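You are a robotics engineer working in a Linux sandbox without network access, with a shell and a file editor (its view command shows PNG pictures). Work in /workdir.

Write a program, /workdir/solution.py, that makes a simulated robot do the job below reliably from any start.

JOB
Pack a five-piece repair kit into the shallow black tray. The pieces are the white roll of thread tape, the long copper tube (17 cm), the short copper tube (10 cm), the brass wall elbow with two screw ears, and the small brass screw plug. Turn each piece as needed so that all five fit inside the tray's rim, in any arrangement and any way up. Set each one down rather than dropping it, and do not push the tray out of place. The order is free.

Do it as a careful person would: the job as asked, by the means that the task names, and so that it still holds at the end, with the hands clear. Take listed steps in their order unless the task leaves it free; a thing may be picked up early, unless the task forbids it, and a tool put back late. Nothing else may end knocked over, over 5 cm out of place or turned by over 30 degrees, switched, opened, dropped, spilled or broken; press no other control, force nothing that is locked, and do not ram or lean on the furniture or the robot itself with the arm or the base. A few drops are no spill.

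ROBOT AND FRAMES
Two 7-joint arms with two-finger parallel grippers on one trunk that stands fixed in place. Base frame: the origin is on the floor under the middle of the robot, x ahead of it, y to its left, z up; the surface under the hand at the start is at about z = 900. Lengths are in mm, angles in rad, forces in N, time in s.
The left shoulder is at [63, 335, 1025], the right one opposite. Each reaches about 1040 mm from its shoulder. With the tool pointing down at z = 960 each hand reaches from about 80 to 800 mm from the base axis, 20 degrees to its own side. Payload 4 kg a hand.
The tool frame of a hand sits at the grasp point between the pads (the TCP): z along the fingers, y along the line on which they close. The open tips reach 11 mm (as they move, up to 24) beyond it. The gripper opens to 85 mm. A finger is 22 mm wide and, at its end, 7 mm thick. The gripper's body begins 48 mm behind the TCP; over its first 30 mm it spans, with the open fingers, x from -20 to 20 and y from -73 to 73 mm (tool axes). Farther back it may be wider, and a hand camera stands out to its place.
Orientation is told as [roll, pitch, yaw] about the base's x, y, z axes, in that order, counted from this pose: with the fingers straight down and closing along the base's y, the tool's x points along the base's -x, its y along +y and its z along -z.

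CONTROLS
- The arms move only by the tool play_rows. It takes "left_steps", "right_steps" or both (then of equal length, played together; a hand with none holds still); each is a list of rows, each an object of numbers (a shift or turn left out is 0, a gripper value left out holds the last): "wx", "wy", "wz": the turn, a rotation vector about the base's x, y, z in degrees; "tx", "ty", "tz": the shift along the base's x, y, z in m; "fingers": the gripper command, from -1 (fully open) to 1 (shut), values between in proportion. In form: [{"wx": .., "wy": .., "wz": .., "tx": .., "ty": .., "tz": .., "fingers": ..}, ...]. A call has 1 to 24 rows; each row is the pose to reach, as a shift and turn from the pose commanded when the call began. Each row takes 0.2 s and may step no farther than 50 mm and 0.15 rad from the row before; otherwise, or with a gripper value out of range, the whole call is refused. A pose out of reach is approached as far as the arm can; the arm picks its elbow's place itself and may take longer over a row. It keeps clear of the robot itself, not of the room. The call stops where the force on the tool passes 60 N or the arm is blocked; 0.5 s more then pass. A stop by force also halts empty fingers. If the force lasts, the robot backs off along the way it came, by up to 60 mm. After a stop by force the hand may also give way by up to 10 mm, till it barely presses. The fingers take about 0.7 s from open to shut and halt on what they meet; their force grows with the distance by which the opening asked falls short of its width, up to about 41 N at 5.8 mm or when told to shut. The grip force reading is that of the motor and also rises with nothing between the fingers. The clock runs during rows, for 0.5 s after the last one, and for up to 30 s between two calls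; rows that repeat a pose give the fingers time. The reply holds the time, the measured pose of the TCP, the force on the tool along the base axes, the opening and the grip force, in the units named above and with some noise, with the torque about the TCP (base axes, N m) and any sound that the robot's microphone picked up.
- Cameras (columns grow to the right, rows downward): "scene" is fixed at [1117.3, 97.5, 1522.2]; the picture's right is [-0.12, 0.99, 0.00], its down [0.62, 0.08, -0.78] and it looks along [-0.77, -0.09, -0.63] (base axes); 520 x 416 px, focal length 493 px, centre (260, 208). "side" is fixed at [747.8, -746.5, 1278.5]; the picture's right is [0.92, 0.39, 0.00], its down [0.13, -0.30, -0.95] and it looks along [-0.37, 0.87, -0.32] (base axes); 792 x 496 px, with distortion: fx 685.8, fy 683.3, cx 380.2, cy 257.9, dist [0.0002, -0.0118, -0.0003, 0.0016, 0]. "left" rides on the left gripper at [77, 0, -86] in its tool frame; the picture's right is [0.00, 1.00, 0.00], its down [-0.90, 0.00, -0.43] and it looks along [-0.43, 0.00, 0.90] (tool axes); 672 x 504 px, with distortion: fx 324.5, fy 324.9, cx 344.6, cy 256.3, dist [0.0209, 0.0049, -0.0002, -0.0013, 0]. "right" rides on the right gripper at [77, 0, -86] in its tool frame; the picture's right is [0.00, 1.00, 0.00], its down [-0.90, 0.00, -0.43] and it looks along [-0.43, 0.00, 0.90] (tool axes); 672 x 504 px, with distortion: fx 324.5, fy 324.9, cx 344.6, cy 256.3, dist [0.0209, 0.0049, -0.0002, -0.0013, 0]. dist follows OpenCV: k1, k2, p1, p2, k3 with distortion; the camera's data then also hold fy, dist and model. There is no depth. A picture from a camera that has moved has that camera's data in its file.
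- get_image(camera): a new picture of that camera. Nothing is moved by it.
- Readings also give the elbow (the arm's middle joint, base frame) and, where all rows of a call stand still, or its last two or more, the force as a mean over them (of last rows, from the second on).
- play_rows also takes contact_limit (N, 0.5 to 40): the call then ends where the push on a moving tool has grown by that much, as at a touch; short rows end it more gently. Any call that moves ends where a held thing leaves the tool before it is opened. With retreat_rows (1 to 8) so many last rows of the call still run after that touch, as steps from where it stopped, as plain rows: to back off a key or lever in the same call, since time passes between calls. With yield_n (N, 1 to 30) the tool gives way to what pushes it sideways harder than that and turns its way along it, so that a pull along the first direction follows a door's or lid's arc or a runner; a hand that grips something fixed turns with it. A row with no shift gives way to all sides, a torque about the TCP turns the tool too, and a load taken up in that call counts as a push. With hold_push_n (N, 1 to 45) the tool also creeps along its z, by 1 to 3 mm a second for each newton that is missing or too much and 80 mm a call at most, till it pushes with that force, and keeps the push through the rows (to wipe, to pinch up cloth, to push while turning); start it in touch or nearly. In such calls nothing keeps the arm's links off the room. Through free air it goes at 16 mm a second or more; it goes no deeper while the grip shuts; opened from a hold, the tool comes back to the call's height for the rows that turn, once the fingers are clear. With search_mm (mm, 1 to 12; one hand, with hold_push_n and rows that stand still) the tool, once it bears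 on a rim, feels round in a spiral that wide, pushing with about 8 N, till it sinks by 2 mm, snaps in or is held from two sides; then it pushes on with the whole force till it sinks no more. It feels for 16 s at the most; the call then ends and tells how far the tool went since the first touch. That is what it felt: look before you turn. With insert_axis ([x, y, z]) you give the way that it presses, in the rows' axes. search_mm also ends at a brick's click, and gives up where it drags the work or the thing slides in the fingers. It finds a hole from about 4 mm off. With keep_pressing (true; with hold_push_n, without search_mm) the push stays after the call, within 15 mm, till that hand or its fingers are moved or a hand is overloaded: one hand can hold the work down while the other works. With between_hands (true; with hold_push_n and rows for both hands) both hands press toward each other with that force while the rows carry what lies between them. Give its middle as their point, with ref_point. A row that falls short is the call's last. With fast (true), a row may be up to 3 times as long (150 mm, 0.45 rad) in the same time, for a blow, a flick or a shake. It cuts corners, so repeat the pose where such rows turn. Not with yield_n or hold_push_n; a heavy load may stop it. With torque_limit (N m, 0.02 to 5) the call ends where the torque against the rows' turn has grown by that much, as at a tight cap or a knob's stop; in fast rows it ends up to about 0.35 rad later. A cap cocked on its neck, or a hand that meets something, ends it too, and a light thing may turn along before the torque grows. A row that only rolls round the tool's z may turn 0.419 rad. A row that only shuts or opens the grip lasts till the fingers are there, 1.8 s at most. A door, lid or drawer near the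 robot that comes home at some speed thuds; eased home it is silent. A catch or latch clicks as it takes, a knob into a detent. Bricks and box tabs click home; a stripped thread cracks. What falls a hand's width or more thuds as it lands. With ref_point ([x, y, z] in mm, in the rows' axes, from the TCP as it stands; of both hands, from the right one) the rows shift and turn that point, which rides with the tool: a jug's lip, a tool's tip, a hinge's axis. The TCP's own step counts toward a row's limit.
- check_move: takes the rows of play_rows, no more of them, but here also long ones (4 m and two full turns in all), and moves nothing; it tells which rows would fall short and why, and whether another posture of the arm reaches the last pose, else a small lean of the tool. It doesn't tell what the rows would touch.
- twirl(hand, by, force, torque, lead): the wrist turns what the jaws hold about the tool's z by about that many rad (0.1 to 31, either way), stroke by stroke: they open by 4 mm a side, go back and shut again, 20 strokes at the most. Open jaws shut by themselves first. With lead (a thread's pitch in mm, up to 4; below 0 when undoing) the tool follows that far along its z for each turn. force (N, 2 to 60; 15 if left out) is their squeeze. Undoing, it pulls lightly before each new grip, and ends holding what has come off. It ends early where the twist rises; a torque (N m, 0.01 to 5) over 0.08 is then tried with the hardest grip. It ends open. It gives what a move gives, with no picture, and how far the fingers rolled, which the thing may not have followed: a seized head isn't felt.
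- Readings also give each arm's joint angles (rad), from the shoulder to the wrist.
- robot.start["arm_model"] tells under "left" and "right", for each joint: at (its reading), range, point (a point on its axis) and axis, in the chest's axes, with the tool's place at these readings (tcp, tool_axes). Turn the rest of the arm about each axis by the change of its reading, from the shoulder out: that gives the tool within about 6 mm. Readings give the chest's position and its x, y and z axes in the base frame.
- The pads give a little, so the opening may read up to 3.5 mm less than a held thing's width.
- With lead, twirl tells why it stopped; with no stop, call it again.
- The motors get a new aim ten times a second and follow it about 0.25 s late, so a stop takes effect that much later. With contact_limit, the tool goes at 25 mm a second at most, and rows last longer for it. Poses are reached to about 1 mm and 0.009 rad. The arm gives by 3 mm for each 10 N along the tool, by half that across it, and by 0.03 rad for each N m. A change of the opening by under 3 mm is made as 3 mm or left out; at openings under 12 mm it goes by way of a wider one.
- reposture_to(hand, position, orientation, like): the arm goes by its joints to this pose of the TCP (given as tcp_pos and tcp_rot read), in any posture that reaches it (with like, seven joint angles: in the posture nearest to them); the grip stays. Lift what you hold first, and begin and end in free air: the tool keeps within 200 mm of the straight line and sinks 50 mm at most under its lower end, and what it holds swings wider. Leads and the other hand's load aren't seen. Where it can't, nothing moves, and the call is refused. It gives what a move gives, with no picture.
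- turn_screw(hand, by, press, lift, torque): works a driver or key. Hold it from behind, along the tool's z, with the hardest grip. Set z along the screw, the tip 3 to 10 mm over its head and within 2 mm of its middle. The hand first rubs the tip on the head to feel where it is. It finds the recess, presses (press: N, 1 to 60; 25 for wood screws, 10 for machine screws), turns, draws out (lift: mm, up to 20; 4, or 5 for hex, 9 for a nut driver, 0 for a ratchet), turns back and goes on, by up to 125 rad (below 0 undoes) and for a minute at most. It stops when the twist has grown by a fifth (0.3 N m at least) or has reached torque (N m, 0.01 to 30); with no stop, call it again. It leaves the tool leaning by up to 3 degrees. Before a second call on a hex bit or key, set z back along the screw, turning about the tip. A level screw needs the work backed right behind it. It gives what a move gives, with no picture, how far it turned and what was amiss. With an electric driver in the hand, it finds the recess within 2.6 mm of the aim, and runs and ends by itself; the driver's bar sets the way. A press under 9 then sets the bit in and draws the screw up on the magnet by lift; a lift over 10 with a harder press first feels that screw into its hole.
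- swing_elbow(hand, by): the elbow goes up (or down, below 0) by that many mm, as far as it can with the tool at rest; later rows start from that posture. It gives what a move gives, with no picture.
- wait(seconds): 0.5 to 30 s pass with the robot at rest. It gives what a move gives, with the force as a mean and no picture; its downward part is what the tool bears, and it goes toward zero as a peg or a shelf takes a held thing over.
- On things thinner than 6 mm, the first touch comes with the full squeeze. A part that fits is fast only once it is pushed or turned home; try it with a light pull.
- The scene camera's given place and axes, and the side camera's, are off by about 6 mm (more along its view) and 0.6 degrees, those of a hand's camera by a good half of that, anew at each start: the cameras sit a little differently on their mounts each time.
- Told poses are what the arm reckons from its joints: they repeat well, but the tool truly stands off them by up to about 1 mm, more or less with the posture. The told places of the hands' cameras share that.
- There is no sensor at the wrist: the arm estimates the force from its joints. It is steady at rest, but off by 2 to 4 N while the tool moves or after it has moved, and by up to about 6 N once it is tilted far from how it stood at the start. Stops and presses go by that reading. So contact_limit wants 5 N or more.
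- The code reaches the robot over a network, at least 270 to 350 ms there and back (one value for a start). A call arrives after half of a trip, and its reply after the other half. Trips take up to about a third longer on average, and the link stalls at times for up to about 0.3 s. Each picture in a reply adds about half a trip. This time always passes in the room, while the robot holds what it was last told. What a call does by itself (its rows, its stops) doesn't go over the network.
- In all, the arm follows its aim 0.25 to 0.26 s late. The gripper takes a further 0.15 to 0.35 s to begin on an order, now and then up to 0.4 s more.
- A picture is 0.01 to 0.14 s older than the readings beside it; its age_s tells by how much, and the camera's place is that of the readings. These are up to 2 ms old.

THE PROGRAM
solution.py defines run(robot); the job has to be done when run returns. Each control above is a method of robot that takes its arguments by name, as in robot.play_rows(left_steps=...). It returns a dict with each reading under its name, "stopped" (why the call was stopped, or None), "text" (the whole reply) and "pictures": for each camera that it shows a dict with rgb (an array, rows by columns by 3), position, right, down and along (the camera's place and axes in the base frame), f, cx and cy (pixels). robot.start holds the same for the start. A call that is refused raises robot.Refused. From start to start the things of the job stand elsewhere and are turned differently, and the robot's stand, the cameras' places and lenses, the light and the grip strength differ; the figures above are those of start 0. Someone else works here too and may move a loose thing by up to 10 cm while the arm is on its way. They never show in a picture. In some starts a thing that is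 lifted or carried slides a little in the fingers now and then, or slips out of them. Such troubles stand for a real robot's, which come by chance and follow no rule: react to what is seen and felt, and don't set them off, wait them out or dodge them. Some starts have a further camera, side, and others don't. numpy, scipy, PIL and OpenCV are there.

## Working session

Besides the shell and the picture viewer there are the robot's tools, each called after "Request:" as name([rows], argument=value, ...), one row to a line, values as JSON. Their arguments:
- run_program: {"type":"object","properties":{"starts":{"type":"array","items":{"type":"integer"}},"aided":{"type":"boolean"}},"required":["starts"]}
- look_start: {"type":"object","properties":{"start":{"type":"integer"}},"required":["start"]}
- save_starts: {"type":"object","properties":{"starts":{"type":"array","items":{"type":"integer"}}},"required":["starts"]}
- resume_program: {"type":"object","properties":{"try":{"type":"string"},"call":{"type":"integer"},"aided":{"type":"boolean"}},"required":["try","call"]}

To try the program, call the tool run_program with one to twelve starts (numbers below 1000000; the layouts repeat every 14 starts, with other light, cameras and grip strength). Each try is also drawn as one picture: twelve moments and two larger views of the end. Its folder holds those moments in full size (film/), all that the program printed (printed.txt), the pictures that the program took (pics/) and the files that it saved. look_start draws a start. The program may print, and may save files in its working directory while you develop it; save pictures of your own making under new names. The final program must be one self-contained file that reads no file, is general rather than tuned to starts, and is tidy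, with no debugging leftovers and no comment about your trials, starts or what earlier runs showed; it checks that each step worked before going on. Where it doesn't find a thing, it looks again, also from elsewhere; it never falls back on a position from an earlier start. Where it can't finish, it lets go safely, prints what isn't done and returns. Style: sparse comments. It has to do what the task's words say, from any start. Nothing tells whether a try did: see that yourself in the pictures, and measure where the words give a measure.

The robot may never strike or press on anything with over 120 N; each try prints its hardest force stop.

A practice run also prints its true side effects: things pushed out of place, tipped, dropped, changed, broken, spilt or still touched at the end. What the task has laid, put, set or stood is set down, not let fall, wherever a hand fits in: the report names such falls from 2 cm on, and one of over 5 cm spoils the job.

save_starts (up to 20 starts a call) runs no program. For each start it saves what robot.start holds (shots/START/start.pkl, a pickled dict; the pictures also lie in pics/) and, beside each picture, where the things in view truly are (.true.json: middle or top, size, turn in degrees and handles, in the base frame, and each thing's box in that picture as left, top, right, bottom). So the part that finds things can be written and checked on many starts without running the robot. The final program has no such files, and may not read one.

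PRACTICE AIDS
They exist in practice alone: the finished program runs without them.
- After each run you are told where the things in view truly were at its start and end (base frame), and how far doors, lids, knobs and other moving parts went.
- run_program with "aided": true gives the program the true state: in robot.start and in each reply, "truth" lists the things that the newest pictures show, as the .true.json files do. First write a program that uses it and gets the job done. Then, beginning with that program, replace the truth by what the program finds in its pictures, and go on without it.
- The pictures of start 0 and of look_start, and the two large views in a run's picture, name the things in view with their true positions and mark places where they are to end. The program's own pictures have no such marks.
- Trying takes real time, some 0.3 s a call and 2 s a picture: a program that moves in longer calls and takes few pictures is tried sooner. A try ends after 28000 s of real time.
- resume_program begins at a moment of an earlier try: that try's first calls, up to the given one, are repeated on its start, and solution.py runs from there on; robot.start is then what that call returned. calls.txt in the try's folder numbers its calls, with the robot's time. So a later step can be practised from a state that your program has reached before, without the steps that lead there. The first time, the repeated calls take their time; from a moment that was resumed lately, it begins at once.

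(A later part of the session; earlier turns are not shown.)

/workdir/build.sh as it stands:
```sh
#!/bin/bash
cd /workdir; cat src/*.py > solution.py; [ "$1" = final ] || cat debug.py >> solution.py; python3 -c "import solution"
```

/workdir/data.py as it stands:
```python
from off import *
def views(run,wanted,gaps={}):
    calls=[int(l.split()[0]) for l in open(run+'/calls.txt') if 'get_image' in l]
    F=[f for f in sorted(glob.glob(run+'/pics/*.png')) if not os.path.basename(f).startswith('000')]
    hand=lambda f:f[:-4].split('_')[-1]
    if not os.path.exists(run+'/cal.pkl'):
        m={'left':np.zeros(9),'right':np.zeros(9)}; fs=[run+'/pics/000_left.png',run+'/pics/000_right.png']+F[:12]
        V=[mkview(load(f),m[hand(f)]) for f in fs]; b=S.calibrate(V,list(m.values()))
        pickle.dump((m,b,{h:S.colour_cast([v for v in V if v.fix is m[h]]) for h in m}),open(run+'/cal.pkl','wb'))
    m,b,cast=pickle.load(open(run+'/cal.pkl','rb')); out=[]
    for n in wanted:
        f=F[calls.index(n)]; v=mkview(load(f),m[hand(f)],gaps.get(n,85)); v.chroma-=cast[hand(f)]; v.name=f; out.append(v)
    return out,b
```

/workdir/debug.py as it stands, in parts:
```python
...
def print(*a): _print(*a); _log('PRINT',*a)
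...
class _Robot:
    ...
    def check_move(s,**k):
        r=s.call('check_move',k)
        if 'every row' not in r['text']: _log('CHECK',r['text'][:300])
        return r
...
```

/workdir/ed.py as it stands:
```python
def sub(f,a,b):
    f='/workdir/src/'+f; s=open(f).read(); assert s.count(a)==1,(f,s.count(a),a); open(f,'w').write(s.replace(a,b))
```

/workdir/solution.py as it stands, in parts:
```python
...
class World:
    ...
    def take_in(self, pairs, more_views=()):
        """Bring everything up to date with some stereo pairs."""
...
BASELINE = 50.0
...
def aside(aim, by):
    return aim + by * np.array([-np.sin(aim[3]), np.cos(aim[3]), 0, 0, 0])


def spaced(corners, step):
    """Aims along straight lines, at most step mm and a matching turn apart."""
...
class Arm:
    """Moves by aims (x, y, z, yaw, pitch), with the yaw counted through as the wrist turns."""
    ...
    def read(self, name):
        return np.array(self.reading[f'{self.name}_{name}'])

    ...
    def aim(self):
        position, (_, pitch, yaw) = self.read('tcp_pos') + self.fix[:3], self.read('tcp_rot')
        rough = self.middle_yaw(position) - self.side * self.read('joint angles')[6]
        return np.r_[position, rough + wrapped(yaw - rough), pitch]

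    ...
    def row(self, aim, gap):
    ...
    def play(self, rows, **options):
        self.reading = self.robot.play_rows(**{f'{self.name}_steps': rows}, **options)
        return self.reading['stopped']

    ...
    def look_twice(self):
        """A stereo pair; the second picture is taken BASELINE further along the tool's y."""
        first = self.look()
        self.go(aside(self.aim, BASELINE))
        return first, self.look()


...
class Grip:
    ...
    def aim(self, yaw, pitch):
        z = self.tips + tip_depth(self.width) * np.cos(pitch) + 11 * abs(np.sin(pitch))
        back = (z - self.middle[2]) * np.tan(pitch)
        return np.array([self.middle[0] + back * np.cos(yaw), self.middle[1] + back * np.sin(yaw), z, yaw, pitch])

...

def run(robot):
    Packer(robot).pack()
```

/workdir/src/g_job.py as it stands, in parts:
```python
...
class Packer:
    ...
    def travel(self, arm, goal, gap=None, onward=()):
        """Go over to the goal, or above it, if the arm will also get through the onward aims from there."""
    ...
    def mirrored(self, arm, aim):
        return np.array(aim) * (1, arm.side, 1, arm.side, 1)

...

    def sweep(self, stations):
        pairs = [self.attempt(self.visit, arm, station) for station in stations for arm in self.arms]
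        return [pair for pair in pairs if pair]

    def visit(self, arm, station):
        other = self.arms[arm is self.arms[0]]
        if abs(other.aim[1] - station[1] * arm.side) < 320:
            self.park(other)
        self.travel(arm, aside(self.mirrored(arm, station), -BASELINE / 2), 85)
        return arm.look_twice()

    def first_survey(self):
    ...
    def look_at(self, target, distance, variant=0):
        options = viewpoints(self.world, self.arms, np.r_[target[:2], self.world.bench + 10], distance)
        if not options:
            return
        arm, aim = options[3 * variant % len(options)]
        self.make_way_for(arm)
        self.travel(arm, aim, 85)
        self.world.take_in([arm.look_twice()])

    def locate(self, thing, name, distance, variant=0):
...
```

View /workdir/runs/024_start44133/film.png

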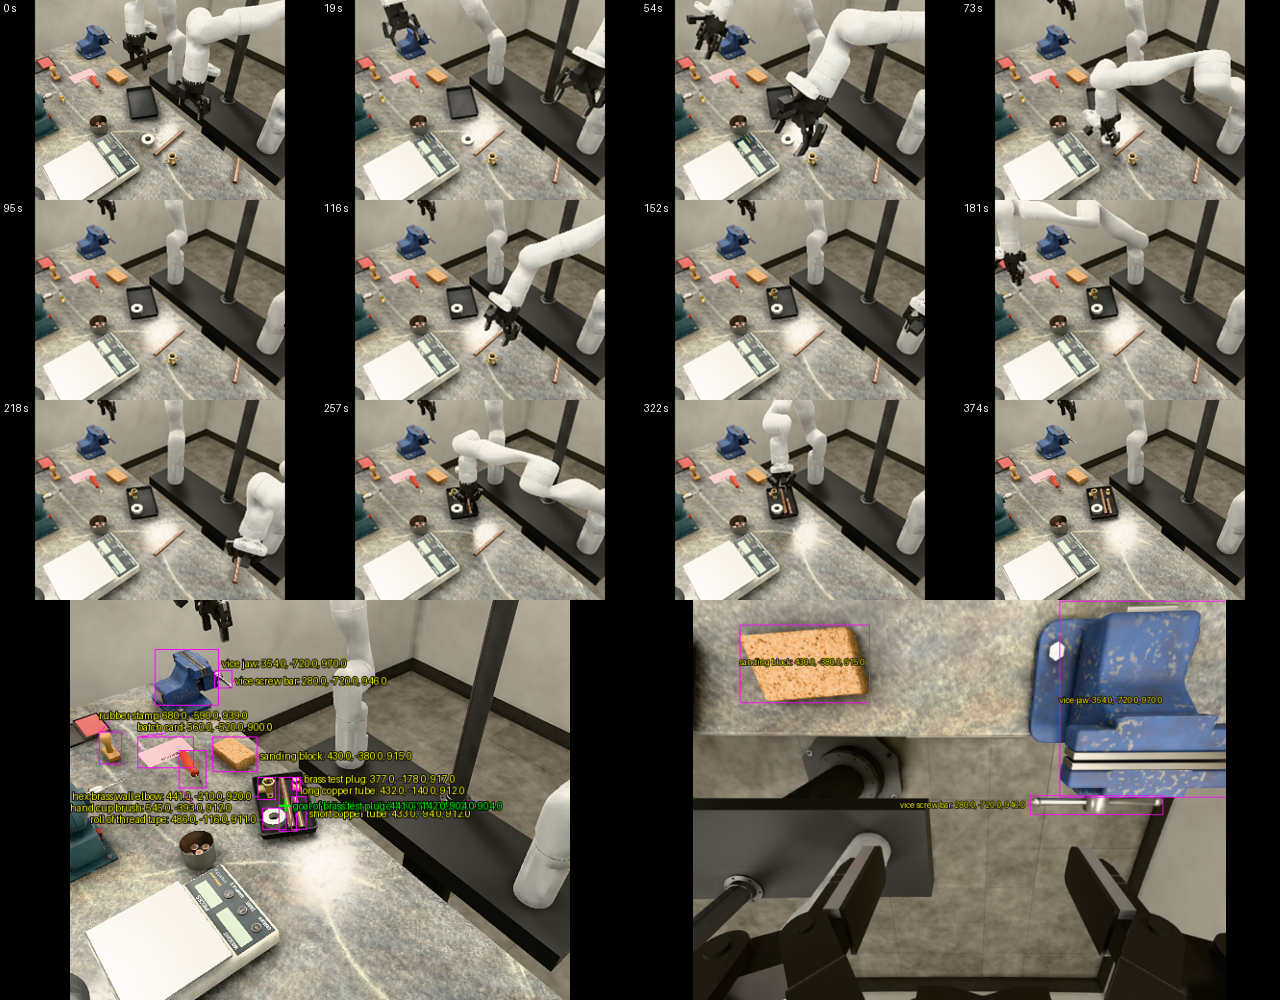

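```bash
cd /workdir && cat > t37.py <<'EOF'
from data import *
V,b=views('runs/024_start44133',[108,111,115])
for v in V: print(v.name[-13:],'tcp',v.tool[:3,3],'yaw',np.arctan2(-v.tool[1,0],-v.tool[0,0]).round(2),'z-axis',v.tool[:3,2])
cv2.imwrite('pics/m1.png',cv2.resize(np.hstack([v.rgb[...,::-1] for v in V]),None,fx=.7,fy=.7))
EOF
python3 t37.py
python3 - <<'EOF'
import re
s=open('/workdir/t36.py').read()
new='''D={3001:(441,-142,63,486,-113,431,-139,63,433,-93,-117,441,-209,63,377,-179),
4117:(525,-199,89,553,-155,515,-199,89,495,-158,89,557,-261,-91,484,-261),
5230:(442,-132,56,490,-111,434,-127,56,440,-84,-124,434,-200,-125,373,-160),
6342:(400,-178,-86,426,-130,390,-180,94,369,-139,94,436,-236,-86,366,-242),
7455:(480,-110,-90,507,-65,471,-112,90,450,-70,90,512,-171,90,441,-173),
8569:(525,-199,89,555,-155,517,-200,89,497,-157,89,556,-260,-90,483,-261),
9683:(486,-135,-10,436,-154,488,-126,170,450,-100,-10,540,-177,-10,555,-106),
10794:(401,-178,-86,425,-132,391,-179,-86,370,-138,94,435,-235,-86,371,-243),
21907:(492,-212,1,448,-241,493,-204,-179,452,-184,0,552,-243,-180,554,-171),
33020:(442,-132,56,489,-112,434,-128,55,440,-83,-125,436,-201,-124,374,-160),
44133:(441,-142,63,486,-116,432,-140,-118,433,-94,-117,441,-210,63,377,-178),
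55246:(438,7,99,461,58,432,2,-81,404,45,-81,479,-47,99,408,-61)}
P={'''
exec(re.sub(r'D=\{.*?\nP=\{',new,s,flags=re.S))
EOF
cmp solution.py runs/024_start55246/solution.py && echo same file; grep -c "#" solution.py; grep -n "#" solution.py
```

```text
131_right.png tcp [ 714.53 -427.69  994.41] yaw -2.75 z-axis [ 0.23  0.1  -0.97]
134_right.png tcp [ 719.7  -474.4   983.35] yaw -2.74 z-axis [ 0.6   0.24 -0.76]
139_right.png tcp [ 760.76 -452.4   994.41] yaw 3.14 z-axis [ 0.25 -0.   -0.97]
3001 [4.4 8.1 5.  5.7 7.8]
4117 [4.  9.8 4.5 3.4 8.1]
5230 [3.1 9.7 6.3 4.6 6.5]
6342 [2.  8.7 3.9 4.6 9.6]
7455 [4.2 8.  5.  4.4 9. ]
8569 [2.  8.9 3.5 4.3 7.1]
9683 [3.8 9.6 3.5 4.5 7.5]
10794 [ 4.1  9.7  2.9  6.2 13.6]
21907 [3.  8.9 5.4 4.3 8.1]
33020 [3.4 8.7 5.4 2.9 7.3]
44133 [3.  7.6 5.9 4.8 7.3]
55246 [0.5 6.  2.1 4.5 7.8]
same file
13
29:# ---------------------------------------------------------------- geometry
116:# ---------------------------------------------------------------- pictures
340:# ---------------------------------------------------------------- the pieces and the tray
660:# ---------------------------------------------------------------- what is known of the bench
866:# ---------------------------------------------------------------- the arms
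1033:# ---------------------------------------------------------------- planning
1035:# Each piece's place in the tray, in the order of packing: its middle, and the line on which the fingers close.
1262:# ---------------------------------------------------------------- the job
1264:# Aims of the left arm; those of the right arm mirror them.
1321:    # Moving about
1361:    # Looking
1417:    # Choosing
1495:    # Handling
```

View /workdir/pics/m1.png

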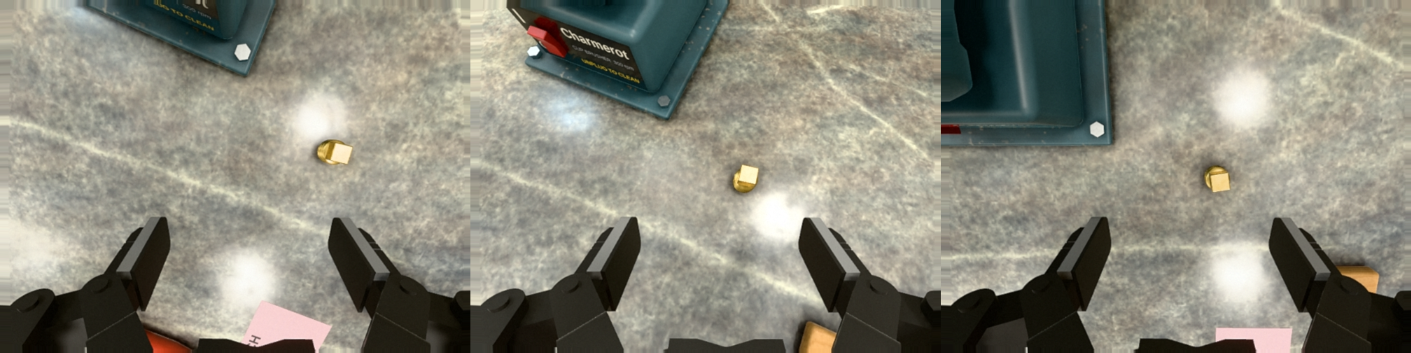

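```bash
cd /workdir && cp solution.py final_026.py && cat src/*.py > solution.py && cat >> solution.py <<'EOF'


def run(robot):
    arm = Arm(robot, 'right')
    print(arm.aim.round(2), arm.read('joint angles'), robot.start['arm_model']['right']['range'] if 'arm_model' in robot.start else '')
    rows = [arm.row(a, None) for a in spaced([arm.aim, aside(arm.aim, BASELINE)], 30)[1:]]
    print(robot.check_move(right_steps=rows)['text'][:600])
    arm.play(rows)
    print(arm.aim.round(2), arm.read('joint angles'), arm.read('wrist_force'), arm.reading['stopped'], arm.reading['text'][:400])
EOF
python3 - <<'EOF'
s=open('/workdir/solution.py').read()
s=s.replace("""def run(robot):
    arm = Arm(robot, 'right')""","""def run(robot):
    robot.start.setdefault('arm_model', {'right': {'point': [[0, 0, 0], [63, -335, 0]], 'range': ''}})
    robot.start.setdefault('chest position', [0, 0, 1024.8]); robot.start.setdefault('chest axes', np.eye(3).tolist())
    arm = Arm(robot, 'right')""")
open('/workdir/solution.py','w').write(s)
EOF
python3 -c "import solution"
```

```text
(no output)
```

Request:
resume_program(try="024_start44133", call=111)

```text
start 44133: the program ran to its end; ended at 191 s after 2 calls; force stops 0; side effects: none; picture: runs/025_start44133/film.png
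truly, at the start (base frame, mm): roll of thread tape middle [550.0, 53.0, 907.0], turned 84.0 degrees; tube tray top [441.0, -142.0, 904.0], turned 63.0 degrees; long copper tube middle [490.0, 116.0, 908.0], turned -172.0 degrees; short copper tube middle [384.0, 365.0, 908.0], turned 29.0 degrees; hex brass wall elbow middle [537.0, 188.0, 916.0], turned 157.0 degrees; brass test plug middle [721.0, -398.0, 913.0], turned -170.0 degrees; tube tray middle [441.0, -142.0, 911.0], turned 63.0 degrees; sanding block middle [430.0, -380.0, 915.0], turned -85.0 degrees; scale power key middle [685.0, 120.0, 947.0], slid to -0.0 (shut 0.0, open 2.0); new copper end cap middle [650.0, -131.0, 911.0], turned 110.0 degrees; tare key middle [685.0, 75.0, 947.0], slid to -0.0 (shut 0.0, open 2.0); tin of end caps middle [670.0, -125.0, 925.0], turned -90.0 degrees; new copper end cap middle [670.0, -146.0, 911.0], turned -90.0 degrees; new copper end cap middle [670.0, -125.0, 911.0], turned 160.0 degrees; sample key middle [685.0, 28.0, 947.0], slid to -0.0 (shut 0.0, open 2.0); new copper end cap middle [682.0, -109.0, 911.0], turned 10.0 degrees
truly, at the end (base frame, mm): roll of thread tape middle [486.0, -116.0, 911.0], turned 63.0 degrees; tube tray top [441.0, -142.0, 904.0], turned 63.0 degrees; long copper tube middle [490.0, 116.0, 908.0], turned -172.0 degrees; short copper tube middle [384.0, 365.0, 908.0], turned 29.0 degrees; hex brass wall elbow middle [441.0, -210.0, 920.0], turned 63.0 degrees; brass test plug middle [778.0, -478.0, 913.0], turned -171.0 degrees; rubber stamp middle [680.0, -590.0, 939.0], turned -90.0 degrees; batch card middle [560.0, -520.0, 900.0], turned 0.0 degrees; brusher spindle brush middle [771.0, -310.0, 1025.0], turned to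 0.0 degrees (shut 0.0, open 360.0); hand cup brush middle [545.0, -393.0, 912.0], turned 82.0 degrees; brusher switch middle [816.0, -280.0, 940.0], turned to -11.0 degrees (shut -11.0, open 11.0); ink pad middle [710.0, -750.0, 908.0], turned -90.0 degrees; sanding block middle [430.0, -380.0, 915.0], turned -85.0 degrees; new copper end cap middle [670.0, -146.0, 911.0], turned -90.0 degrees; new copper end cap middle [650.0, -131.0, 911.0], turned 110.0 degrees; tin of end caps middle [670.0, -125.0, 925.0], turned -90.0 degrees
truly, parts that move: scale power key slides from 0 (shut) to 2 (open) mm: -0 at the start, -0 to -0 on the way, -0 at the end; tare key slides from 0 (shut) to 2 (open) mm: -0 at the start, -0 to -0 on the way, -0 at the end; sample key slides from 0 (shut) to 2 (open) mm: -0 at the start, -0 to -0 on the way, -0 at the end; brusher spindle brush turns from 0 (shut) to 360 (open) degrees: 0 at the start, 0 to 0 on the way, 0 at the end; brusher switch turns from -11 (shut) to 11 (open) degrees: -11 at the start, -11 to -11 on the way, -11 at the end; vice jaw slides from 0 (shut) to 80 (open) mm: 0 at the start, 0 to 0 on the way, 0 at the end; vice screw bar turns from 0 (shut) to 200 (open) degrees: 0 at the start, 0 to 0 on the way, 0 at the end; top drawer of the right unit slides from 0 (shut) to 475 (open) mm: 0 at the start, 0 to 0 on the way, 0 at the end
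[ 7.202e+02 -4.738e+02  9.829e+02 -2.740e+00  7.000e-01] [-3.058 -0.848 -2.053  1.414 -1.478  1.293  1.632] [[-3.05433, 3.05433], [-2.19911, 2.19911], [-3.05433, 3.05433], [0.03491, 2.53073], [-3.05433, 3.05433], [-2.04204, 2.04204], [-3.05433, 3.05433]]
right hand would fall short: row 2 (row 2: joint 1 at its end (1 is at the shoulder); short by 19.0 mm and 0.0 rad; another posture of the arm reaches the last pose)
[ 7.337e+02 -5.024e+02  9.829e+02 -2.740e+00  7.000e-01] [-3.061 -1.159 -1.56   1.29  -1.88   1.71   1.548] [-0.8  0.3  0.9] None time: 190.5
left_tcp_pos: [339.5, 559.2, 1160.0]
left_tcp_rot: [0.002, 0.0, 3.138]
left_wrist_force: [1.5, -0.9, -1.4]
left_wrist_torque: [0.12, 0.23, -0.04]
left_finger_gap: 85.3
left_finger_force: 0.0
left_joint angles: [-1.641, 0.426, -1.503, 1.344, 0.429, 1.751, 0.229]
left_elbow: [37.0, 497.1, 1410.9]
right_tcp_pos: [733.7, -502.4, 982.9]
right_tcp_rot: [-0.002, 0.698, -2.735]
right_wrist_for
```

```bash
cd /workdir && cp -r src src_024 && cat > /tmp/e2.py <<'EOF'
import sys; sys.path.insert(0,'/workdir')
from ed import sub
sub('g_job.py', """    def sweep(self, stations):
""", """    def look_from(self, arm, aim):
        self.travel(arm, aim, 85, onward=[aside(aim, BASELINE)])
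        return arm.look_twice()

    def sweep(self, stations):
""")
sub('g_job.py', """        self.travel(arm, aside(self.mirrored(arm, station), -BASELINE / 2), 85)
        return arm.look_twice()
""", """        return self.look_from(arm, aside(self.mirrored(arm, station), -BASELINE / 2))
""")
sub('g_job.py', """        self.travel(arm, aim, 85)
        self.world.take_in([arm.look_twice()])
""", """        self.world.take_in([self.look_from(arm, aim)])
""")
EOF
python3 /tmp/e2.py && ./build.sh final && diff final_026.py solution.py
```

```text
1362a1363,1366
>     def look_from(self, arm, aim):
>         self.travel(arm, aim, 85, onward=[aside(aim, BASELINE)])
>         return arm.look_twice()
> 
1371,1372c1375
<         self.travel(arm, aside(self.mirrored(arm, station), -BASELINE / 2), 85)
<         return arm.look_twice()
---
>         return self.look_from(arm, aside(self.mirrored(arm, station), -BASELINE / 2))
1392,1393c1395
<         self.travel(arm, aim, 85)
<         self.world.take_in([arm.look_twice()])
---
>         self.world.take_in([self.look_from(arm, aim)])
```

Request:
run_program(starts=[44133,700000,700001,700002,700003,700004,700005,700006])

```text
start 44133: the program ran to its end; ended at 352 s after 197 calls; force stops 0; side effects: none; picture: runs/026_start44133/film.png
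truly, at the start (base frame, mm): roll of thread tape middle [550.0, 53.0, 907.0], turned 84.0 degrees; tube tray top [441.0, -142.0, 904.0], turned 63.0 degrees; long copper tube middle [490.0, 116.0, 908.0], turned -172.0 degrees; short copper tube middle [384.0, 365.0, 908.0], turned 29.0 degrees; hex brass wall elbow middle [537.0, 188.0, 916.0], turned 157.0 degrees; brass test plug middle [721.0, -398.0, 913.0], turned -170.0 degrees; tube tray middle [441.0, -142.0, 911.0], turned 63.0 degrees; sanding block middle [430.0, -380.0, 915.0], turned -85.0 degrees; scale power key middle [685.0, 120.0, 947.0], slid to -0.0 (shut 0.0, open 2.0); new copper end cap middle [650.0, -131.0, 911.0], turned 110.0 degrees; tare key middle [685.0, 75.0, 947.0], slid to -0.0 (shut 0.0, open 2.0); tin of end caps middle [670.0, -125.0, 925.0], turned -90.0 degrees; new copper end cap middle [670.0, -146.0, 911.0], turned -90.0 degrees; new copper end cap middle [670.0, -125.0, 911.0], turned 160.0 degrees; sample key middle [685.0, 28.0, 947.0], slid to -0.0 (shut 0.0, open 2.0); new copper end cap middle [682.0, -109.0, 911.0], turned 10.0 degrees
truly, at the end (base frame, mm): roll of thread tape middle [486.0, -115.0, 911.0], turned 63.0 degrees; tube tray top [441.0, -142.0, 904.0], turned 63.0 degrees; long copper tube middle [431.0, -139.0, 912.0], turned 63.0 degrees; short copper tube middle [432.0, -95.0, 912.0], turned -117.0 degrees; hex brass wall elbow middle [442.0, -212.0, 920.0], turned 62.0 degrees; brass test plug middle [377.0, -180.0, 917.0], turned -68.0 degrees; vice jaw middle [354.0, -720.0, 970.0], slid to 0.0 (shut 0.0, open 80.0); vice screw bar middle [280.0, -720.0, 946.0], turned to 0.0 degrees (shut 0.0, open 200.0); sanding block middle [430.0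, -380.0, 915.0], turned -85.0 degrees; batch card middle [560.0, -520.0, 900.0], turned 0.0 degrees; hand cup brush middle [545.0, -393.0, 912.0], turned 82.0 degrees; copper coupling middle [639.0, 497.0, 909.0], turned -113.0 degrees; copper coupling middle [660.0, 520.0, 909.0], turned -109.0 degrees; copper coupling middle [657.0, 491.0, 909.0], turned -111.0 degrees; copper coupling middle [651.0, 462.0, 909.0], turned -67.0 degrees; rubber stamp middle [680.0, -590.0, 939.0], turned -90.0 degrees
truly, parts that move: scale power key slides from 0 (shut) to 2 (open) mm: -0 at the start, -0 to -0 on the way, -0 at the end; tare key slides from 0 (shut) to 2 (open) mm: -0 at the start, -0 to -0 on the way, -0 at the end; sample key slides from 0 (shut) to 2 (open) mm: -0 at the start, -0 to -0 on the way, -0 at the end; brusher spindle brush turns from 0 (shut) to 360 (open) degrees: 0 at the start, 0 to 0 on the way, 0 at the end; brusher switch turns from -11 (shut) to 11 (open) degrees: -11 at the start, -11 to -11 on the way, -11 at the end; vice jaw slides from 0 (shut) to 80 (open) mm: 0 at the start, 0 to 0 on the way, 0 at the end; vice screw bar turns from 0 (shut) to 200 (open) degrees: 0 at the start, 0 to 0 on the way, 0 at the end
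plug: the right arm fell short
All five pieces are in the tray.

start 700000: the program ran to its end; ended at 318 s after 181 calls; force stops 0; side effects: none; picture: runs/026_start700000/film.png
truly, at the start (base frame, mm): roll of thread tape middle [571.0, -41.0, 907.0], turned 173.0 degrees; tube tray top [400.0, -178.0, 904.0], turned -86.0 degrees; long copper tube middle [389.0, 95.0, 908.0], turned 77.0 degrees; short copper tube middle [579.0, 223.0, 908.0], turned -168.0 degrees; hex brass wall elbow middle [552.0, 158.0, 916.0], turned -172.0 degrees; brass test plug middle [753.0, -146.0, 913.0], turned 65.0 degrees; tube tray middle [400.0, -178.0, 911.0], turned -86.0 degrees; scale power key middle [685.0, 70.0, 947.0], slid to -0.0 (shut 0.0, open 2.0); tare key middle [685.0, 25.0, 947.0], slid to -0.0 (shut 0.0, open 2.0); sanding block middle [430.0, -430.0, 915.0], turned -85.0 degrees; sample key middle [685.0, -22.0, 947.0], slid to -0.0 (shut 0.0, open 2.0); new copper end cap middle [650.0, -181.0, 911.0], turned 110.0 degrees; new copper end cap middle [658.0, -159.0, 911.0], turned 60.0 degrees; tin of end caps middle [670.0, -175.0, 925.0], turned -90.0 degrees; new copper end cap middle [670.0, -196.0, 911.0], turned -90.0 degrees; new copper end cap middle [670.0, -175.0, 911.0], turned 160.0 degrees
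truly, at the end (base frame, mm): roll of thread tape middle [425.0, -131.0, 911.0], turned -176.0 degrees; tube tray top [401.0, -178.0, 904.0], turned -86.0 degrees; long copper tube middle [391.0, -175.0, 912.0], turned -86.0 degrees; short copper tube middle [369.0, -139.0, 912.0], turned 94.0 degrees; hex brass wall elbow middle [436.0, -237.0, 920.0], turned -86.0 degrees; brass test plug middle [365.0, -242.0, 917.0], turned 37.0 degrees; vice jaw middle [354.0, -770.0, 970.0], slid to 0.0 (shut 0.0, open 80.0); sanding block middle [430.0, -430.0, 915.0], turned -85.0 degrees; vice screw bar middle [280.0, -770.0, 946.0], turned to 0.0 degrees (shut 0.0, open 200.0); hand cup brush middle [545.0, -443.0, 912.0], turned 82.0 degrees; batch card middle [560.0, -570.0, 900.0], turned 0.0 degrees; copper coupling middle [639.0, 447.0, 909.0], turned -113.0 degrees; copper coupling middle [660.0, 470.0, 909.0], turned -109.0 degrees; copper slip coupling middle [668.0, 497.0, 909.0], turned -110.0 degrees; rubber stamp middle [680.0, -640.0, 939.0], turned -90.0 degrees; copper coupling middle [657.0, 441.0, 909.0], turned -111.0 degrees
truly, parts that move: scale power key slides from 0 (shut) to 2 (open) mm: -0 at the start, -0 to -0 on the way, -0 at the end; tare key slides from 0 (shut) to 2 (open) mm: -0 at the start, -0 to -0 on the way, -0 at the end; sample key slides from 0 (shut) to 2 (open) mm: -0 at the start, -0 to -0 on the way, -0 at the end; brusher spindle brush turns from 0 (shut) to 360 (open) degrees: 0 at the start, 0 to 0 on the way, 0 at the end; brusher switch turns from -11 (shut) to 11 (open) degrees: -11 at the start, -11 to -11 on the way, -11 at the end; vice jaw slides from 0 (shut) to 80 (open) mm: 0 at the start, 0 to 0 on the way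, 0 at the end; vice screw bar turns from 0 (shut) to 200 (open) degrees: 0 at the start, 0 to 0 on the way, 0 at the end
All five pieces are in the tray.

start 700001: the program ran to its end; ended at 288 s after 176 calls; force stops 0; side effects: none; picture: runs/026_start700001/film.png
truly, at the start (base frame, mm): roll of thread tape middle [499.0, -33.0, 907.0], turned 22.0 degrees; tube tray top [525.0, -199.0, 904.0], turned 89.0 degrees; long copper tube middle [438.0, 202.0, 908.0], turned 123.0 degrees; short copper tube middle [491.0, 403.0, 908.0], turned -36.0 degrees; hex brass wall elbow middle [391.0, -12.0, 916.0], turned -92.0 degrees; brass test plug middle [375.0, -264.0, 913.0], turned 53.0 degrees; sanding block middle [430.0, -380.0, 915.0], turned -85.0 degrees; tube tray middle [525.0, -199.0, 911.0], turned 89.0 degrees; hand cup brush middle [545.0, -393.0, 912.0], turned 82.0 degrees; new copper end cap middle [650.0, -131.0, 911.0], turned 110.0 degrees; new copper end cap middle [670.0, -146.0, 911.0], turned -90.0 degrees; new copper end cap middle [658.0, -109.0, 911.0], turned 60.0 degrees; tin of end caps middle [670.0, -125.0, 925.0], turned -90.0 degrees; new copper end cap middle [689.0, -131.0, 911.0], turned -40.0 degrees; batch card middle [560.0, -520.0, 900.0], turned 0.0 degrees; new copper end cap middle [682.0, -109.0, 911.0], turned 10.0 degrees
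truly, at the end (base frame, mm): roll of thread tape middle [554.0, -154.0, 911.0], turned 20.0 degrees; tube tray top [525.0, -199.0, 904.0], turned 89.0 degrees; long copper tube middle [514.0, -199.0, 912.0], turned 89.0 degrees; short copper tube middle [497.0, -159.0, 912.0], turned 89.0 degrees; hex brass wall elbow middle [556.0, -259.0, 920.0], turned -91.0 degrees; brass test plug middle [483.0, -260.0, 917.0], turned 130.0 degrees; vice jaw middle [354.0, -720.0, 970.0], slid to 0.0 (shut 0.0, open 80.0); vice screw bar middle [280.0, -720.0, 946.0], turned to 0.0 degrees (shut 0.0, open 200.0); sanding block middle [430.0, -380.0, 915.0], turned -85.0 degrees; batch card middle [560.0, -520.0, 900.0], turned 0.0 degrees; hand cup brush middle [545.0, -393.0, 912.0], turned 82.0 degrees; copper coupling middle [639.0, 497.0, 909.0], turned -113.0 degrees; copper coupling middle [657.0, 491.0, 909.0], turned -111.0 degrees; copper coupling middle [651.0, 462.0, 909.0], turned -67.0 degrees; copper coupling middle [675.0, 484.0, 909.0], turned -112.0 degrees; copper coupling middle [674.0, 453.0, 909.0], turned -90.0 degrees
truly, parts that move: brusher spindle brush turns from 0 (shut) to 360 (open) degrees: 0 at the start, 0 to 0 on the way, 0 at the end; brusher switch turns from -11 (shut) to 11 (open) degrees: -11 at the start, -11 to -11 on the way, -11 at the end; scale power key slides from 0 (shut) to 2 (open) mm: -0 at the start, -0 to -0 on the way, -0 at the end; tare key slides from 0 (shut) to 2 (open) mm: -0 at the start, -0 to -0 on the way, -0 at the end; sample key slides from 0 (shut) to 2 (open) mm: -0 at the start, -0 to -0 on the way, -0 at the end; vice jaw slides from 0 (shut) to 80 (open) mm: 0 at the start, 0 to 0 on the way, 0 at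 the end; vice screw bar turns from 0 (shut) to 200 (open) degrees: 0 at the start, 0 to 0 on the way, 0 at the end
All five pieces are in the tray.

start 700002: the program ran to its end; ended at 345 s after 201 calls; force stops 0; side effects: none; picture: runs/026_start700002/film.png
truly, at the start (base frame, mm): roll of thread tape middle [566.0, 67.0, 907.0], turned 118.0 degrees; tube tray top [437.0, 7.0, 904.0], turned 99.0 degrees; long copper tube middle [413.0, 255.0, 908.0], turned -88.0 degrees; short copper tube middle [414.0, 396.0, 908.0], turned 31.0 degrees; hex brass wall elbow middle [498.0, 192.0, 916.0], turned 156.0 degrees; brass test plug middle [587.0, -181.0, 913.0], turned -141.0 degrees; tube tray middle [437.0, 7.0, 911.0], turned 99.0 degrees; sanding block middle [430.0, -330.0, 915.0], turned -85.0 degrees; new copper end cap middle [650.0, -81.0, 911.0], turned 110.0 degrees; new copper end cap middle [658.0, -59.0, 911.0], turned 60.0 degrees; tin of end caps middle [670.0, -75.0, 925.0], turned -90.0 degrees; new copper end cap middle [670.0, -75.0, 911.0], turned 160.0 degrees; new copper end cap middle [670.0, -96.0, 911.0], turned -90.0 degrees; new copper end cap middle [682.0, -59.0, 911.0], turned 10.0 degrees; new copper end cap middle [689.0, -81.0, 911.0], turned -40.0 degrees; sample key middle [685.0, 78.0, 947.0], slid to -0.0 (shut 0.0, open 2.0)
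truly, at the end (base frame, mm): roll of thread tape middle [457.0, 58.0, 911.0], turned 148.0 degrees; tube tray top [437.0, 7.0, 904.0], turned 99.0 degrees; long copper tube middle [429.0, 3.0, 912.0], turned -80.0 degrees; short copper tube middle [402.0, 43.0, 912.0], turned -81.0 degrees; hex brass wall elbow middle [479.0, -47.0, 920.0], turned -81.0 degrees; brass test plug middle [408.0, -61.0, 917.0], turned -128.0 degrees; vice jaw middle [354.0, -670.0, 970.0], slid to 0.0 (shut 0.0, open 80.0); vice screw bar middle [280.0, -670.0, 946.0], turned to 0.0 degrees (shut 0.0, open 200.0); sanding block middle [430.0, -330.0, 915.0], turned -85.0 degrees; batch card middle [560.0, -470.0, 900.0], turned 0.0 degrees; hand cup brush middle [545.0, -343.0, 912.0], turned 82.0 degrees; rubber stamp middle [680.0, -540.0, 939.0], turned -90.0 degrees
truly, parts that move: sample key slides from 0 (shut) to 2 (open) mm: -0 at the start, -0 to -0 on the way, -0 at the end; scale power key slides from 0 (shut) to 2 (open) mm: -0 at the start, -0 to -0 on the way, -0 at the end; tare key slides from 0 (shut) to 2 (open) mm: -0 at the start, -0 to -0 on the way, -0 at the end; brusher spindle brush turns from 0 (shut) to 360 (open) degrees: 0 at the start, 0 to 0 on the way, 0 at the end; brusher switch turns from -11 (shut) to 11 (open) degrees: -11 at the start, -11 to -11 on the way, -11 at the end; vice jaw slides from 0 (shut) to 80 (open) mm: 0 at the start, 0 to 0 on the way, 0 at the end; vice screw bar turns from 0 (shut) to 200 (open) degrees: 0 at the start, 0 to 0 on the way, 0 at the end
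tape: it is no longer where it was seen
elbow: the left arm stopped: stopped in row 3 (left hand): the held thing left the tool; the commanded pose is now the measured one
All five pieces are in the tray.

start 700003: the program ran to its end; ended at 319 s after 180 calls; force stops 0; side effects: none; picture: runs/026_start700003/film.png
truly, at the start (base frame, mm): roll of thread tape middle [514.0, 65.0, 907.0], turned 15.0 degrees; tube tray top [439.0, -129.0, 904.0], turned -69.0 degrees; long copper tube middle [437.0, 85.0, 908.0], turned 83.0 degrees; short copper tube middle [534.0, 369.0, 908.0], turned -170.0 degrees; hex brass wall elbow middle [539.0, 186.0, 916.0], turned -83.0 degrees; brass test plug middle [660.0, -445.0, 913.0], turned -128.0 degrees; tube tray middle [439.0, -129.0, 911.0], turned -69.0 degrees; sanding block middle [430.0, -380.0, 915.0], turned -85.0 degrees; scale power key middle [685.0, 120.0, 947.0], slid to -0.0 (shut 0.0, open 2.0); tare key middle [685.0, 75.0, 947.0], slid to -0.0 (shut 0.0, open 2.0); sample key middle [685.0, 28.0, 947.0], slid to -0.0 (shut 0.0, open 2.0); new copper end cap middle [650.0, -131.0, 911.0], turned 110.0 degrees; new copper end cap middle [658.0, -109.0, 911.0], turned 60.0 degrees; tin of end caps middle [670.0, -125.0, 925.0], turned -90.0 degrees; new copper end cap middle [670.0, -125.0, 911.0], turned 160.0 degrees; hand cup brush middle [545.0, -393.0, 912.0], turned 82.0 degrees
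truly, at the end (base frame, mm): roll of thread tape middle [449.0, -76.0, 911.0], turned -148.0 degrees; tube tray top [439.0, -129.0, 904.0], turned -69.0 degrees; long copper tube middle [430.0, -132.0, 912.0], turned -69.0 degrees; short copper tube middle [398.0, -102.0, 912.0], turned 111.0 degrees; hex brass wall elbow middle [490.0, -174.0, 920.0], turned 111.0 degrees; brass test plug middle [424.0, -201.0, 917.0], turned -106.0 degrees; vice jaw middle [354.0, -720.0, 970.0], slid to 0.0 (shut 0.0, open 80.0); vice screw bar middle [280.0, -720.0, 946.0], turned to 0.0 degrees (shut 0.0, open 200.0); sanding block middle [430.0, -380.0, 915.0], turned -85.0 degrees; batch card middle [560.0, -520.0, 900.0], turned 0.0 degrees; hand cup brush middle [545.0, -393.0, 912.0], turned 82.0 degrees; copper coupling middle [639.0, 497.0, 909.0], turned -113.0 degrees; copper coupling middle [657.0, 491.0, 909.0], turned -111.0 degrees; copper coupling middle [651.0, 462.0, 909.0], turned -67.0 degrees; rubber stamp middle [680.0, -590.0, 939.0], turned -90.0 degrees; copper coupling middle [675.0, 484.0, 909.0], turned -112.0 degrees
truly, parts that move: scale power key slides from 0 (shut) to 2 (open) mm: -0 at the start, -0 to -0 on the way, -0 at the end; tare key slides from 0 (shut) to 2 (open) mm: -0 at the start, -0 to -0 on the way, -0 at the end; sample key slides from 0 (shut) to 2 (open) mm: -0 at the start, -0 to -0 on the way, -0 at the end; brusher spindle brush turns from 0 (shut) to 360 (open) degrees: 0 at the start, 0 to 0 on the way, 0 at the end; brusher switch turns from -11 (shut) to 11 (open) degrees: -11 at the start, -11 to -11 on the way, -11 at the end; vice jaw slides from 0 (shut) to 80 (open) mm: 0 at the start, 0 to 0 on the way, 0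 at the end; vice screw bar turns from 0 (shut) to 200 (open) degrees: 0 at the start, 0 to 0 on the way, 0 at the end
All five pieces are in the tray.

start 700004: the program ran to its end; ended at 305 s after 174 calls; force stops 0; side effects: none; picture: runs/026_start700004/film.png
truly, at the start (base frame, mm): roll of thread tape middle [550.0, 68.0, 907.0], turned -115.0 degrees; tube tray top [500.0, -165.0, 904.0], turned -82.0 degrees; long copper tube middle [566.0, 13.0, 908.0], turned -1.0 degrees; short copper tube middle [448.0, 348.0, 908.0], turned -23.0 degrees; hex brass wall elbow middle [609.0, 210.0, 916.0], turned -37.0 degrees; brass test plug middle [642.0, -257.0, 913.0], turned -44.0 degrees; tube tray middle [500.0, -165.0, 911.0], turned -82.0 degrees; sanding block middle [480.0, -380.0, 915.0], turned -85.0 degrees; hand cup brush middle [595.0, -393.0, 912.0], turned 82.0 degrees; new copper end cap middle [701.0, -131.0, 911.0], turned 110.0 degrees; new copper end cap middle [720.0, -146.0, 911.0], turned -90.0 degrees; tin of end caps middle [720.0, -125.0, 925.0], turned -90.0 degrees; new copper end cap middle [720.0, -125.0, 911.0], turned 160.0 degrees; new copper end cap middle [732.0, -108.0, 911.0], turned 10.0 degrees; new copper end cap middle [739.0, -131.0, 911.0], turned -40.0 degrees; scale power key middle [735.0, 120.0, 947.0], slid to -0.0 (shut 0.0, open 2.0)
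truly, at the end (base frame, mm): roll of thread tape middle [520.0, -115.0, 911.0], turned 35.0 degrees; tube tray top [500.0, -165.0, 904.0], turned -82.0 degrees; long copper tube middle [490.0, -167.0, 912.0], turned 98.0 degrees; short copper tube middle [466.0, -129.0, 912.0], turned -82.0 degrees; hex brass wall elbow middle [537.0, -219.0, 920.0], turned -97.0 degrees; brass test plug middle [469.0, -232.0, 917.0], turned -36.0 degrees; vice jaw middle [405.0, -720.0, 970.0], slid to 0.0 (shut 0.0, open 80.0); vice screw bar middle [330.0, -720.0, 946.0], turned to 0.0 degrees (shut 0.0, open 200.0); sanding block middle [480.0, -380.0, 915.0], turned -85.0 degrees; batch card middle [610.0, -520.0, 900.0], turned 0.0 degrees; hand cup brush middle [595.0, -393.0, 912.0], turned 82.0 degrees
truly, parts that move: scale power key slides from 0 (shut) to 2 (open) mm: -0 at the start, -0 to -0 on the way, -0 at the end; brusher spindle brush turns from 0 (shut) to 360 (open) degrees: 0 at the start, 0 to 0 on the way, 0 at the end; tare key slides from 0 (shut) to 2 (open) mm: -0 at the start, -0 to -0 on the way, -0 at the end; sample key slides from 0 (shut) to 2 (open) mm: -0 at the start, -0 to -0 on the way, -0 at the end; brusher switch turns from -11 (shut) to 11 (open) degrees: -11 at the start, -11 to -11 on the way, -11 at the end; vice jaw slides from 0 (shut) to 80 (open) mm: 0 at the start, 0 to 0 on the way, 0 at the end; vice screw bar turns from 0 (shut) to 200 (open) degrees: 0 at the start, 0 to 0 on the way, 0 at the end
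All five pieces are in the tray.

start 700005: the program ran to its end; ended at 328 s after 180 calls; force stops 0; side effects: none; picture: runs/026_start700005/film.png
truly, at the start (base frame, mm): roll of thread tape middle [550.0, 53.0, 907.0], turned 84.0 degrees; tube tray top [441.0, -142.0, 904.0], turned 63.0 degrees; long copper tube middle [490.0, 116.0, 908.0], turned -172.0 degrees; short copper tube middle [384.0, 365.0, 908.0], turned 30.0 degrees; hex brass wall elbow middle [537.0, 188.0, 916.0], turned 157.0 degrees; brass test plug middle [721.0, -398.0, 913.0], turned -170.0 degrees; tube tray middle [441.0, -142.0, 911.0], turned 63.0 degrees; sanding block middle [430.0, -380.0, 915.0], turned -85.0 degrees; hand cup brush middle [545.0, -393.0, 912.0], turned 82.0 degrees; new copper end cap middle [658.0, -108.0, 911.0], turned 60.0 degrees; tin of end caps middle [670.0, -125.0, 925.0], turned -90.0 degrees; new copper end cap middle [670.0, -125.0, 911.0], turned 160.0 degrees; new copper end cap middle [689.0, -131.0, 911.0], turned -40.0 degrees; new copper end cap middle [682.0, -108.0, 911.0], turned 10.0 degrees; scale power key middle [685.0, 120.0, 947.0], slid to -0.0 (shut 0.0, open 2.0); tare key middle [685.0, 75.0, 947.0], slid to -0.0 (shut 0.0, open 2.0)
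truly, at the end (base frame, mm): roll of thread tape middle [486.0, -115.0, 911.0], turned 59.0 degrees; tube tray top [441.0, -142.0, 904.0], turned 63.0 degrees; long copper tube middle [432.0, -139.0, 912.0], turned 62.0 degrees; short copper tube middle [434.0, -92.0, 912.0], turned -118.0 degrees; hex brass wall elbow middle [442.0, -211.0, 920.0], turned 63.0 degrees; brass test plug middle [379.0, -179.0, 917.0], turned 111.0 degrees; vice jaw middle [355.0, -720.0, 970.0], slid to 0.0 (shut 0.0, open 80.0); vice screw bar middle [280.0, -720.0, 946.0], turned to 0.0 degrees (shut 0.0, open 200.0); sanding block middle [430.0, -380.0, 915.0], turned -85.0 degrees; batch card middle [560.0, -520.0, 900.0], turned 0.0 degrees; hand cup brush middle [545.0, -393.0, 912.0], turned 82.0 degrees; copper coupling middle [639.0, 497.0, 909.0], turned -113.0 degrees; copper coupling middle [657.0, 491.0, 909.0], turned -111.0 degrees; copper coupling middle [651.0, 462.0, 909.0], turned -67.0 degrees; rubber stamp middle [680.0, -590.0, 939.0], turned -90.0 degrees; copper coupling middle [685.0, 571.0, 909.0], turned -176.0 degrees
truly, parts that move: scale power key slides from 0 (shut) to 2 (open) mm: -0 at the start, -0 to -0 on the way, -0 at the end; tare key slides from 0 (shut) to 2 (open) mm: -0 at the start, -0 to -0 on the way, -0 at the end; brusher spindle brush turns from 0 (shut) to 360 (open) degrees: 0 at the start, 0 to 0 on the way, 0 at the end; brusher switch turns from -11 (shut) to 11 (open) degrees: -11 at the start, -11 to -11 on the way, -11 at the end; vice jaw slides from 0 (shut) to 80 (open) mm: 0 at the start, 0 to 0 on the way, 0 at the end; vice screw bar turns from 0 (shut) to 200 (open) degrees: 0 at the start, 0 to 0 on the way, 0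 at the end; sample key slides from 0 (shut) to 2 (open) mm: -0 at the start, -0 to -0 on the way, -0 at the end
All five pieces are in the tray.

start 700006: the program ran to its end; ended at 386 s after 215 calls; force stops 0; side effects: none; picture: runs/026_start700006/film.png
truly, at the start (base frame, mm): roll of thread tape middle [623.0, 69.0, 907.0], turned -105.0 degrees; tube tray top [499.0, -138.0, 904.0], turned -140.0 degrees; long copper tube middle [496.0, 75.0, 908.0], turned -106.0 degrees; short copper tube middle [436.0, 463.0, 908.0], turned 76.0 degrees; hex brass wall elbow middle [578.0, 184.0, 916.0], turned 89.0 degrees; brass test plug middle [864.0, -157.0, 913.0], turned 56.0 degrees; tube tray middle [499.0, -138.0, 911.0], turned -140.0 degrees; sanding block middle [480.0, -380.0, 915.0], turned -85.0 degrees; new copper end cap middle [700.0, -131.0, 911.0], turned 110.0 degrees; new copper end cap middle [708.0, -109.0, 911.0], turned 60.0 degrees; tin of end caps middle [720.0, -125.0, 925.0], turned -90.0 degrees; hand cup brush middle [595.0, -393.0, 912.0], turned 82.0 degrees; new copper end cap middle [720.0, -146.0, 911.0], turned -90.0 degrees; new copper end cap middle [720.0, -125.0, 911.0], turned 160.0 degrees; new copper end cap middle [732.0, -109.0, 911.0], turned 10.0 degrees; new copper end cap middle [739.0, -131.0, 911.0], turned -40.0 degrees
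truly, at the end (base frame, mm): roll of thread tape middle [482.0, -189.0, 911.0], turned 62.0 degrees; tube tray top [499.0, -138.0, 904.0], turned -140.0 degrees; long copper tube middle [495.0, -128.0, 912.0], turned 40.0 degrees; short copper tube middle [448.0, -143.0, 912.0], turned 40.0 degrees; hex brass wall elbow middle [566.0, -122.0, 920.0], turned 40.0 degrees; brass test plug middle [522.0, -68.0, 917.0], turned -177.0 degrees; vice jaw middle [404.0, -720.0, 970.0], slid to 0.0 (shut 0.0, open 80.0); vice screw bar middle [330.0, -720.0, 946.0], turned to 0.0 degrees (shut 0.0, open 200.0); sanding block middle [480.0, -380.0, 915.0], turned -85.0 degrees; batch card middle [610.0, -520.0, 900.0], turned 0.0 degrees; hand cup brush middle [595.0, -393.0, 912.0], turned 82.0 degrees; copper coupling middle [689.0, 497.0, 909.0], turned -113.0 degrees; copper coupling middle [710.0, 520.0, 909.0], turned -109.0 degrees
truly, parts that move: brusher spindle brush turns from 0 (shut) to 360 (open) degrees: 0 at the start, 0 to 0 on the way, 0 at the end; scale power key slides from 0 (shut) to 2 (open) mm: -0 at the start, -0 to -0 on the way, -0 at the end; tare key slides from 0 (shut) to 2 (open) mm: -0 at the start, -0 to -0 on the way, -0 at the end; sample key slides from 0 (shut) to 2 (open) mm: -0 at the start, -0 to -0 on the way, -0 at the end; brusher switch turns from -11 (shut) to 11 (open) degrees: -11 at the start, -11 to -11 on the way, -11 at the end; vice jaw slides from 0 (shut) to 80 (open) mm: 0 at the start, 0 to 0 on the way, 0 at the end; vice screw bar turns from 0 (shut) to 200 (open) degrees: 0 at the start, 0 to 0 on the way, 0 at the end
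tape: it is no longer where it was seen
All five pieces are in the tray.
```

```bash
cd /workdir && awk '$1>=76 && $1<=120 {printf "%s:%s ", $1, $4}' runs/026_start44133/calls.txt; echo; python3 - <<'EOF'
from data import *
run='runs/026_start44133'
calls=[int(l.split()[0]) for l in open(run+'/calls.txt') if 'get_image' in l]
c=[n for n in calls if 80<=n<=118]
V,b=views(run,c)
for n,v in zip(c,V): print(n,v.name[-9:],v.tool[:3,3].round(),np.arctan2(-v.tool[1,0],-v.tool[0,0]).round(2),v.tool[2,2].round(2))
EOF
```

```text
76:check_move 77:play_rows 78:get_image 79:play_rows 80:get_image 81:play_rows 82:check_move 83:play_rows 84:play_rows 85:play_rows 86:get_image 87:play_rows 88:play_rows 89:play_rows 90:check_move 91:play_rows 92:play_rows 93:play_rows 94:check_move 95:play_rows 96:get_image 97:play_rows 98:get_image 99:check_move 100:play_rows 101:get_image 102:play_rows 103:get_image 104:check_move 105:play_rows 106:check_move 107:play_rows 108:play_rows 109:reposture_to 110:check_move 111:play_rows 112:get_image 113:play_rows 114:get_image 115:check_move 116:play_rows 117:get_image 118:play_rows 119:get_image 120:play_rows 
80 _left.png [535. 185. 931.] -1.98 -1.0
86 _left.png [ 438. -209.  971.] 2.66 -1.0
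96 right.png [ 408. -117. 1037.] 3.14 -0.9
98 right.png [ 408. -167. 1038.] -3.14 -0.9
101 right.png [ 686. -372.  994.] 3.14 -0.9
103 right.png [ 686. -421.  993.] 3.14 -0.9
112 right.png [ 695. -381. 1005.] -2.75 -0.97
114 right.png [ 714. -427. 1006.] -2.75 -0.97
117 right.png [ 718. -402.  983.] -2.31 -0.95
```

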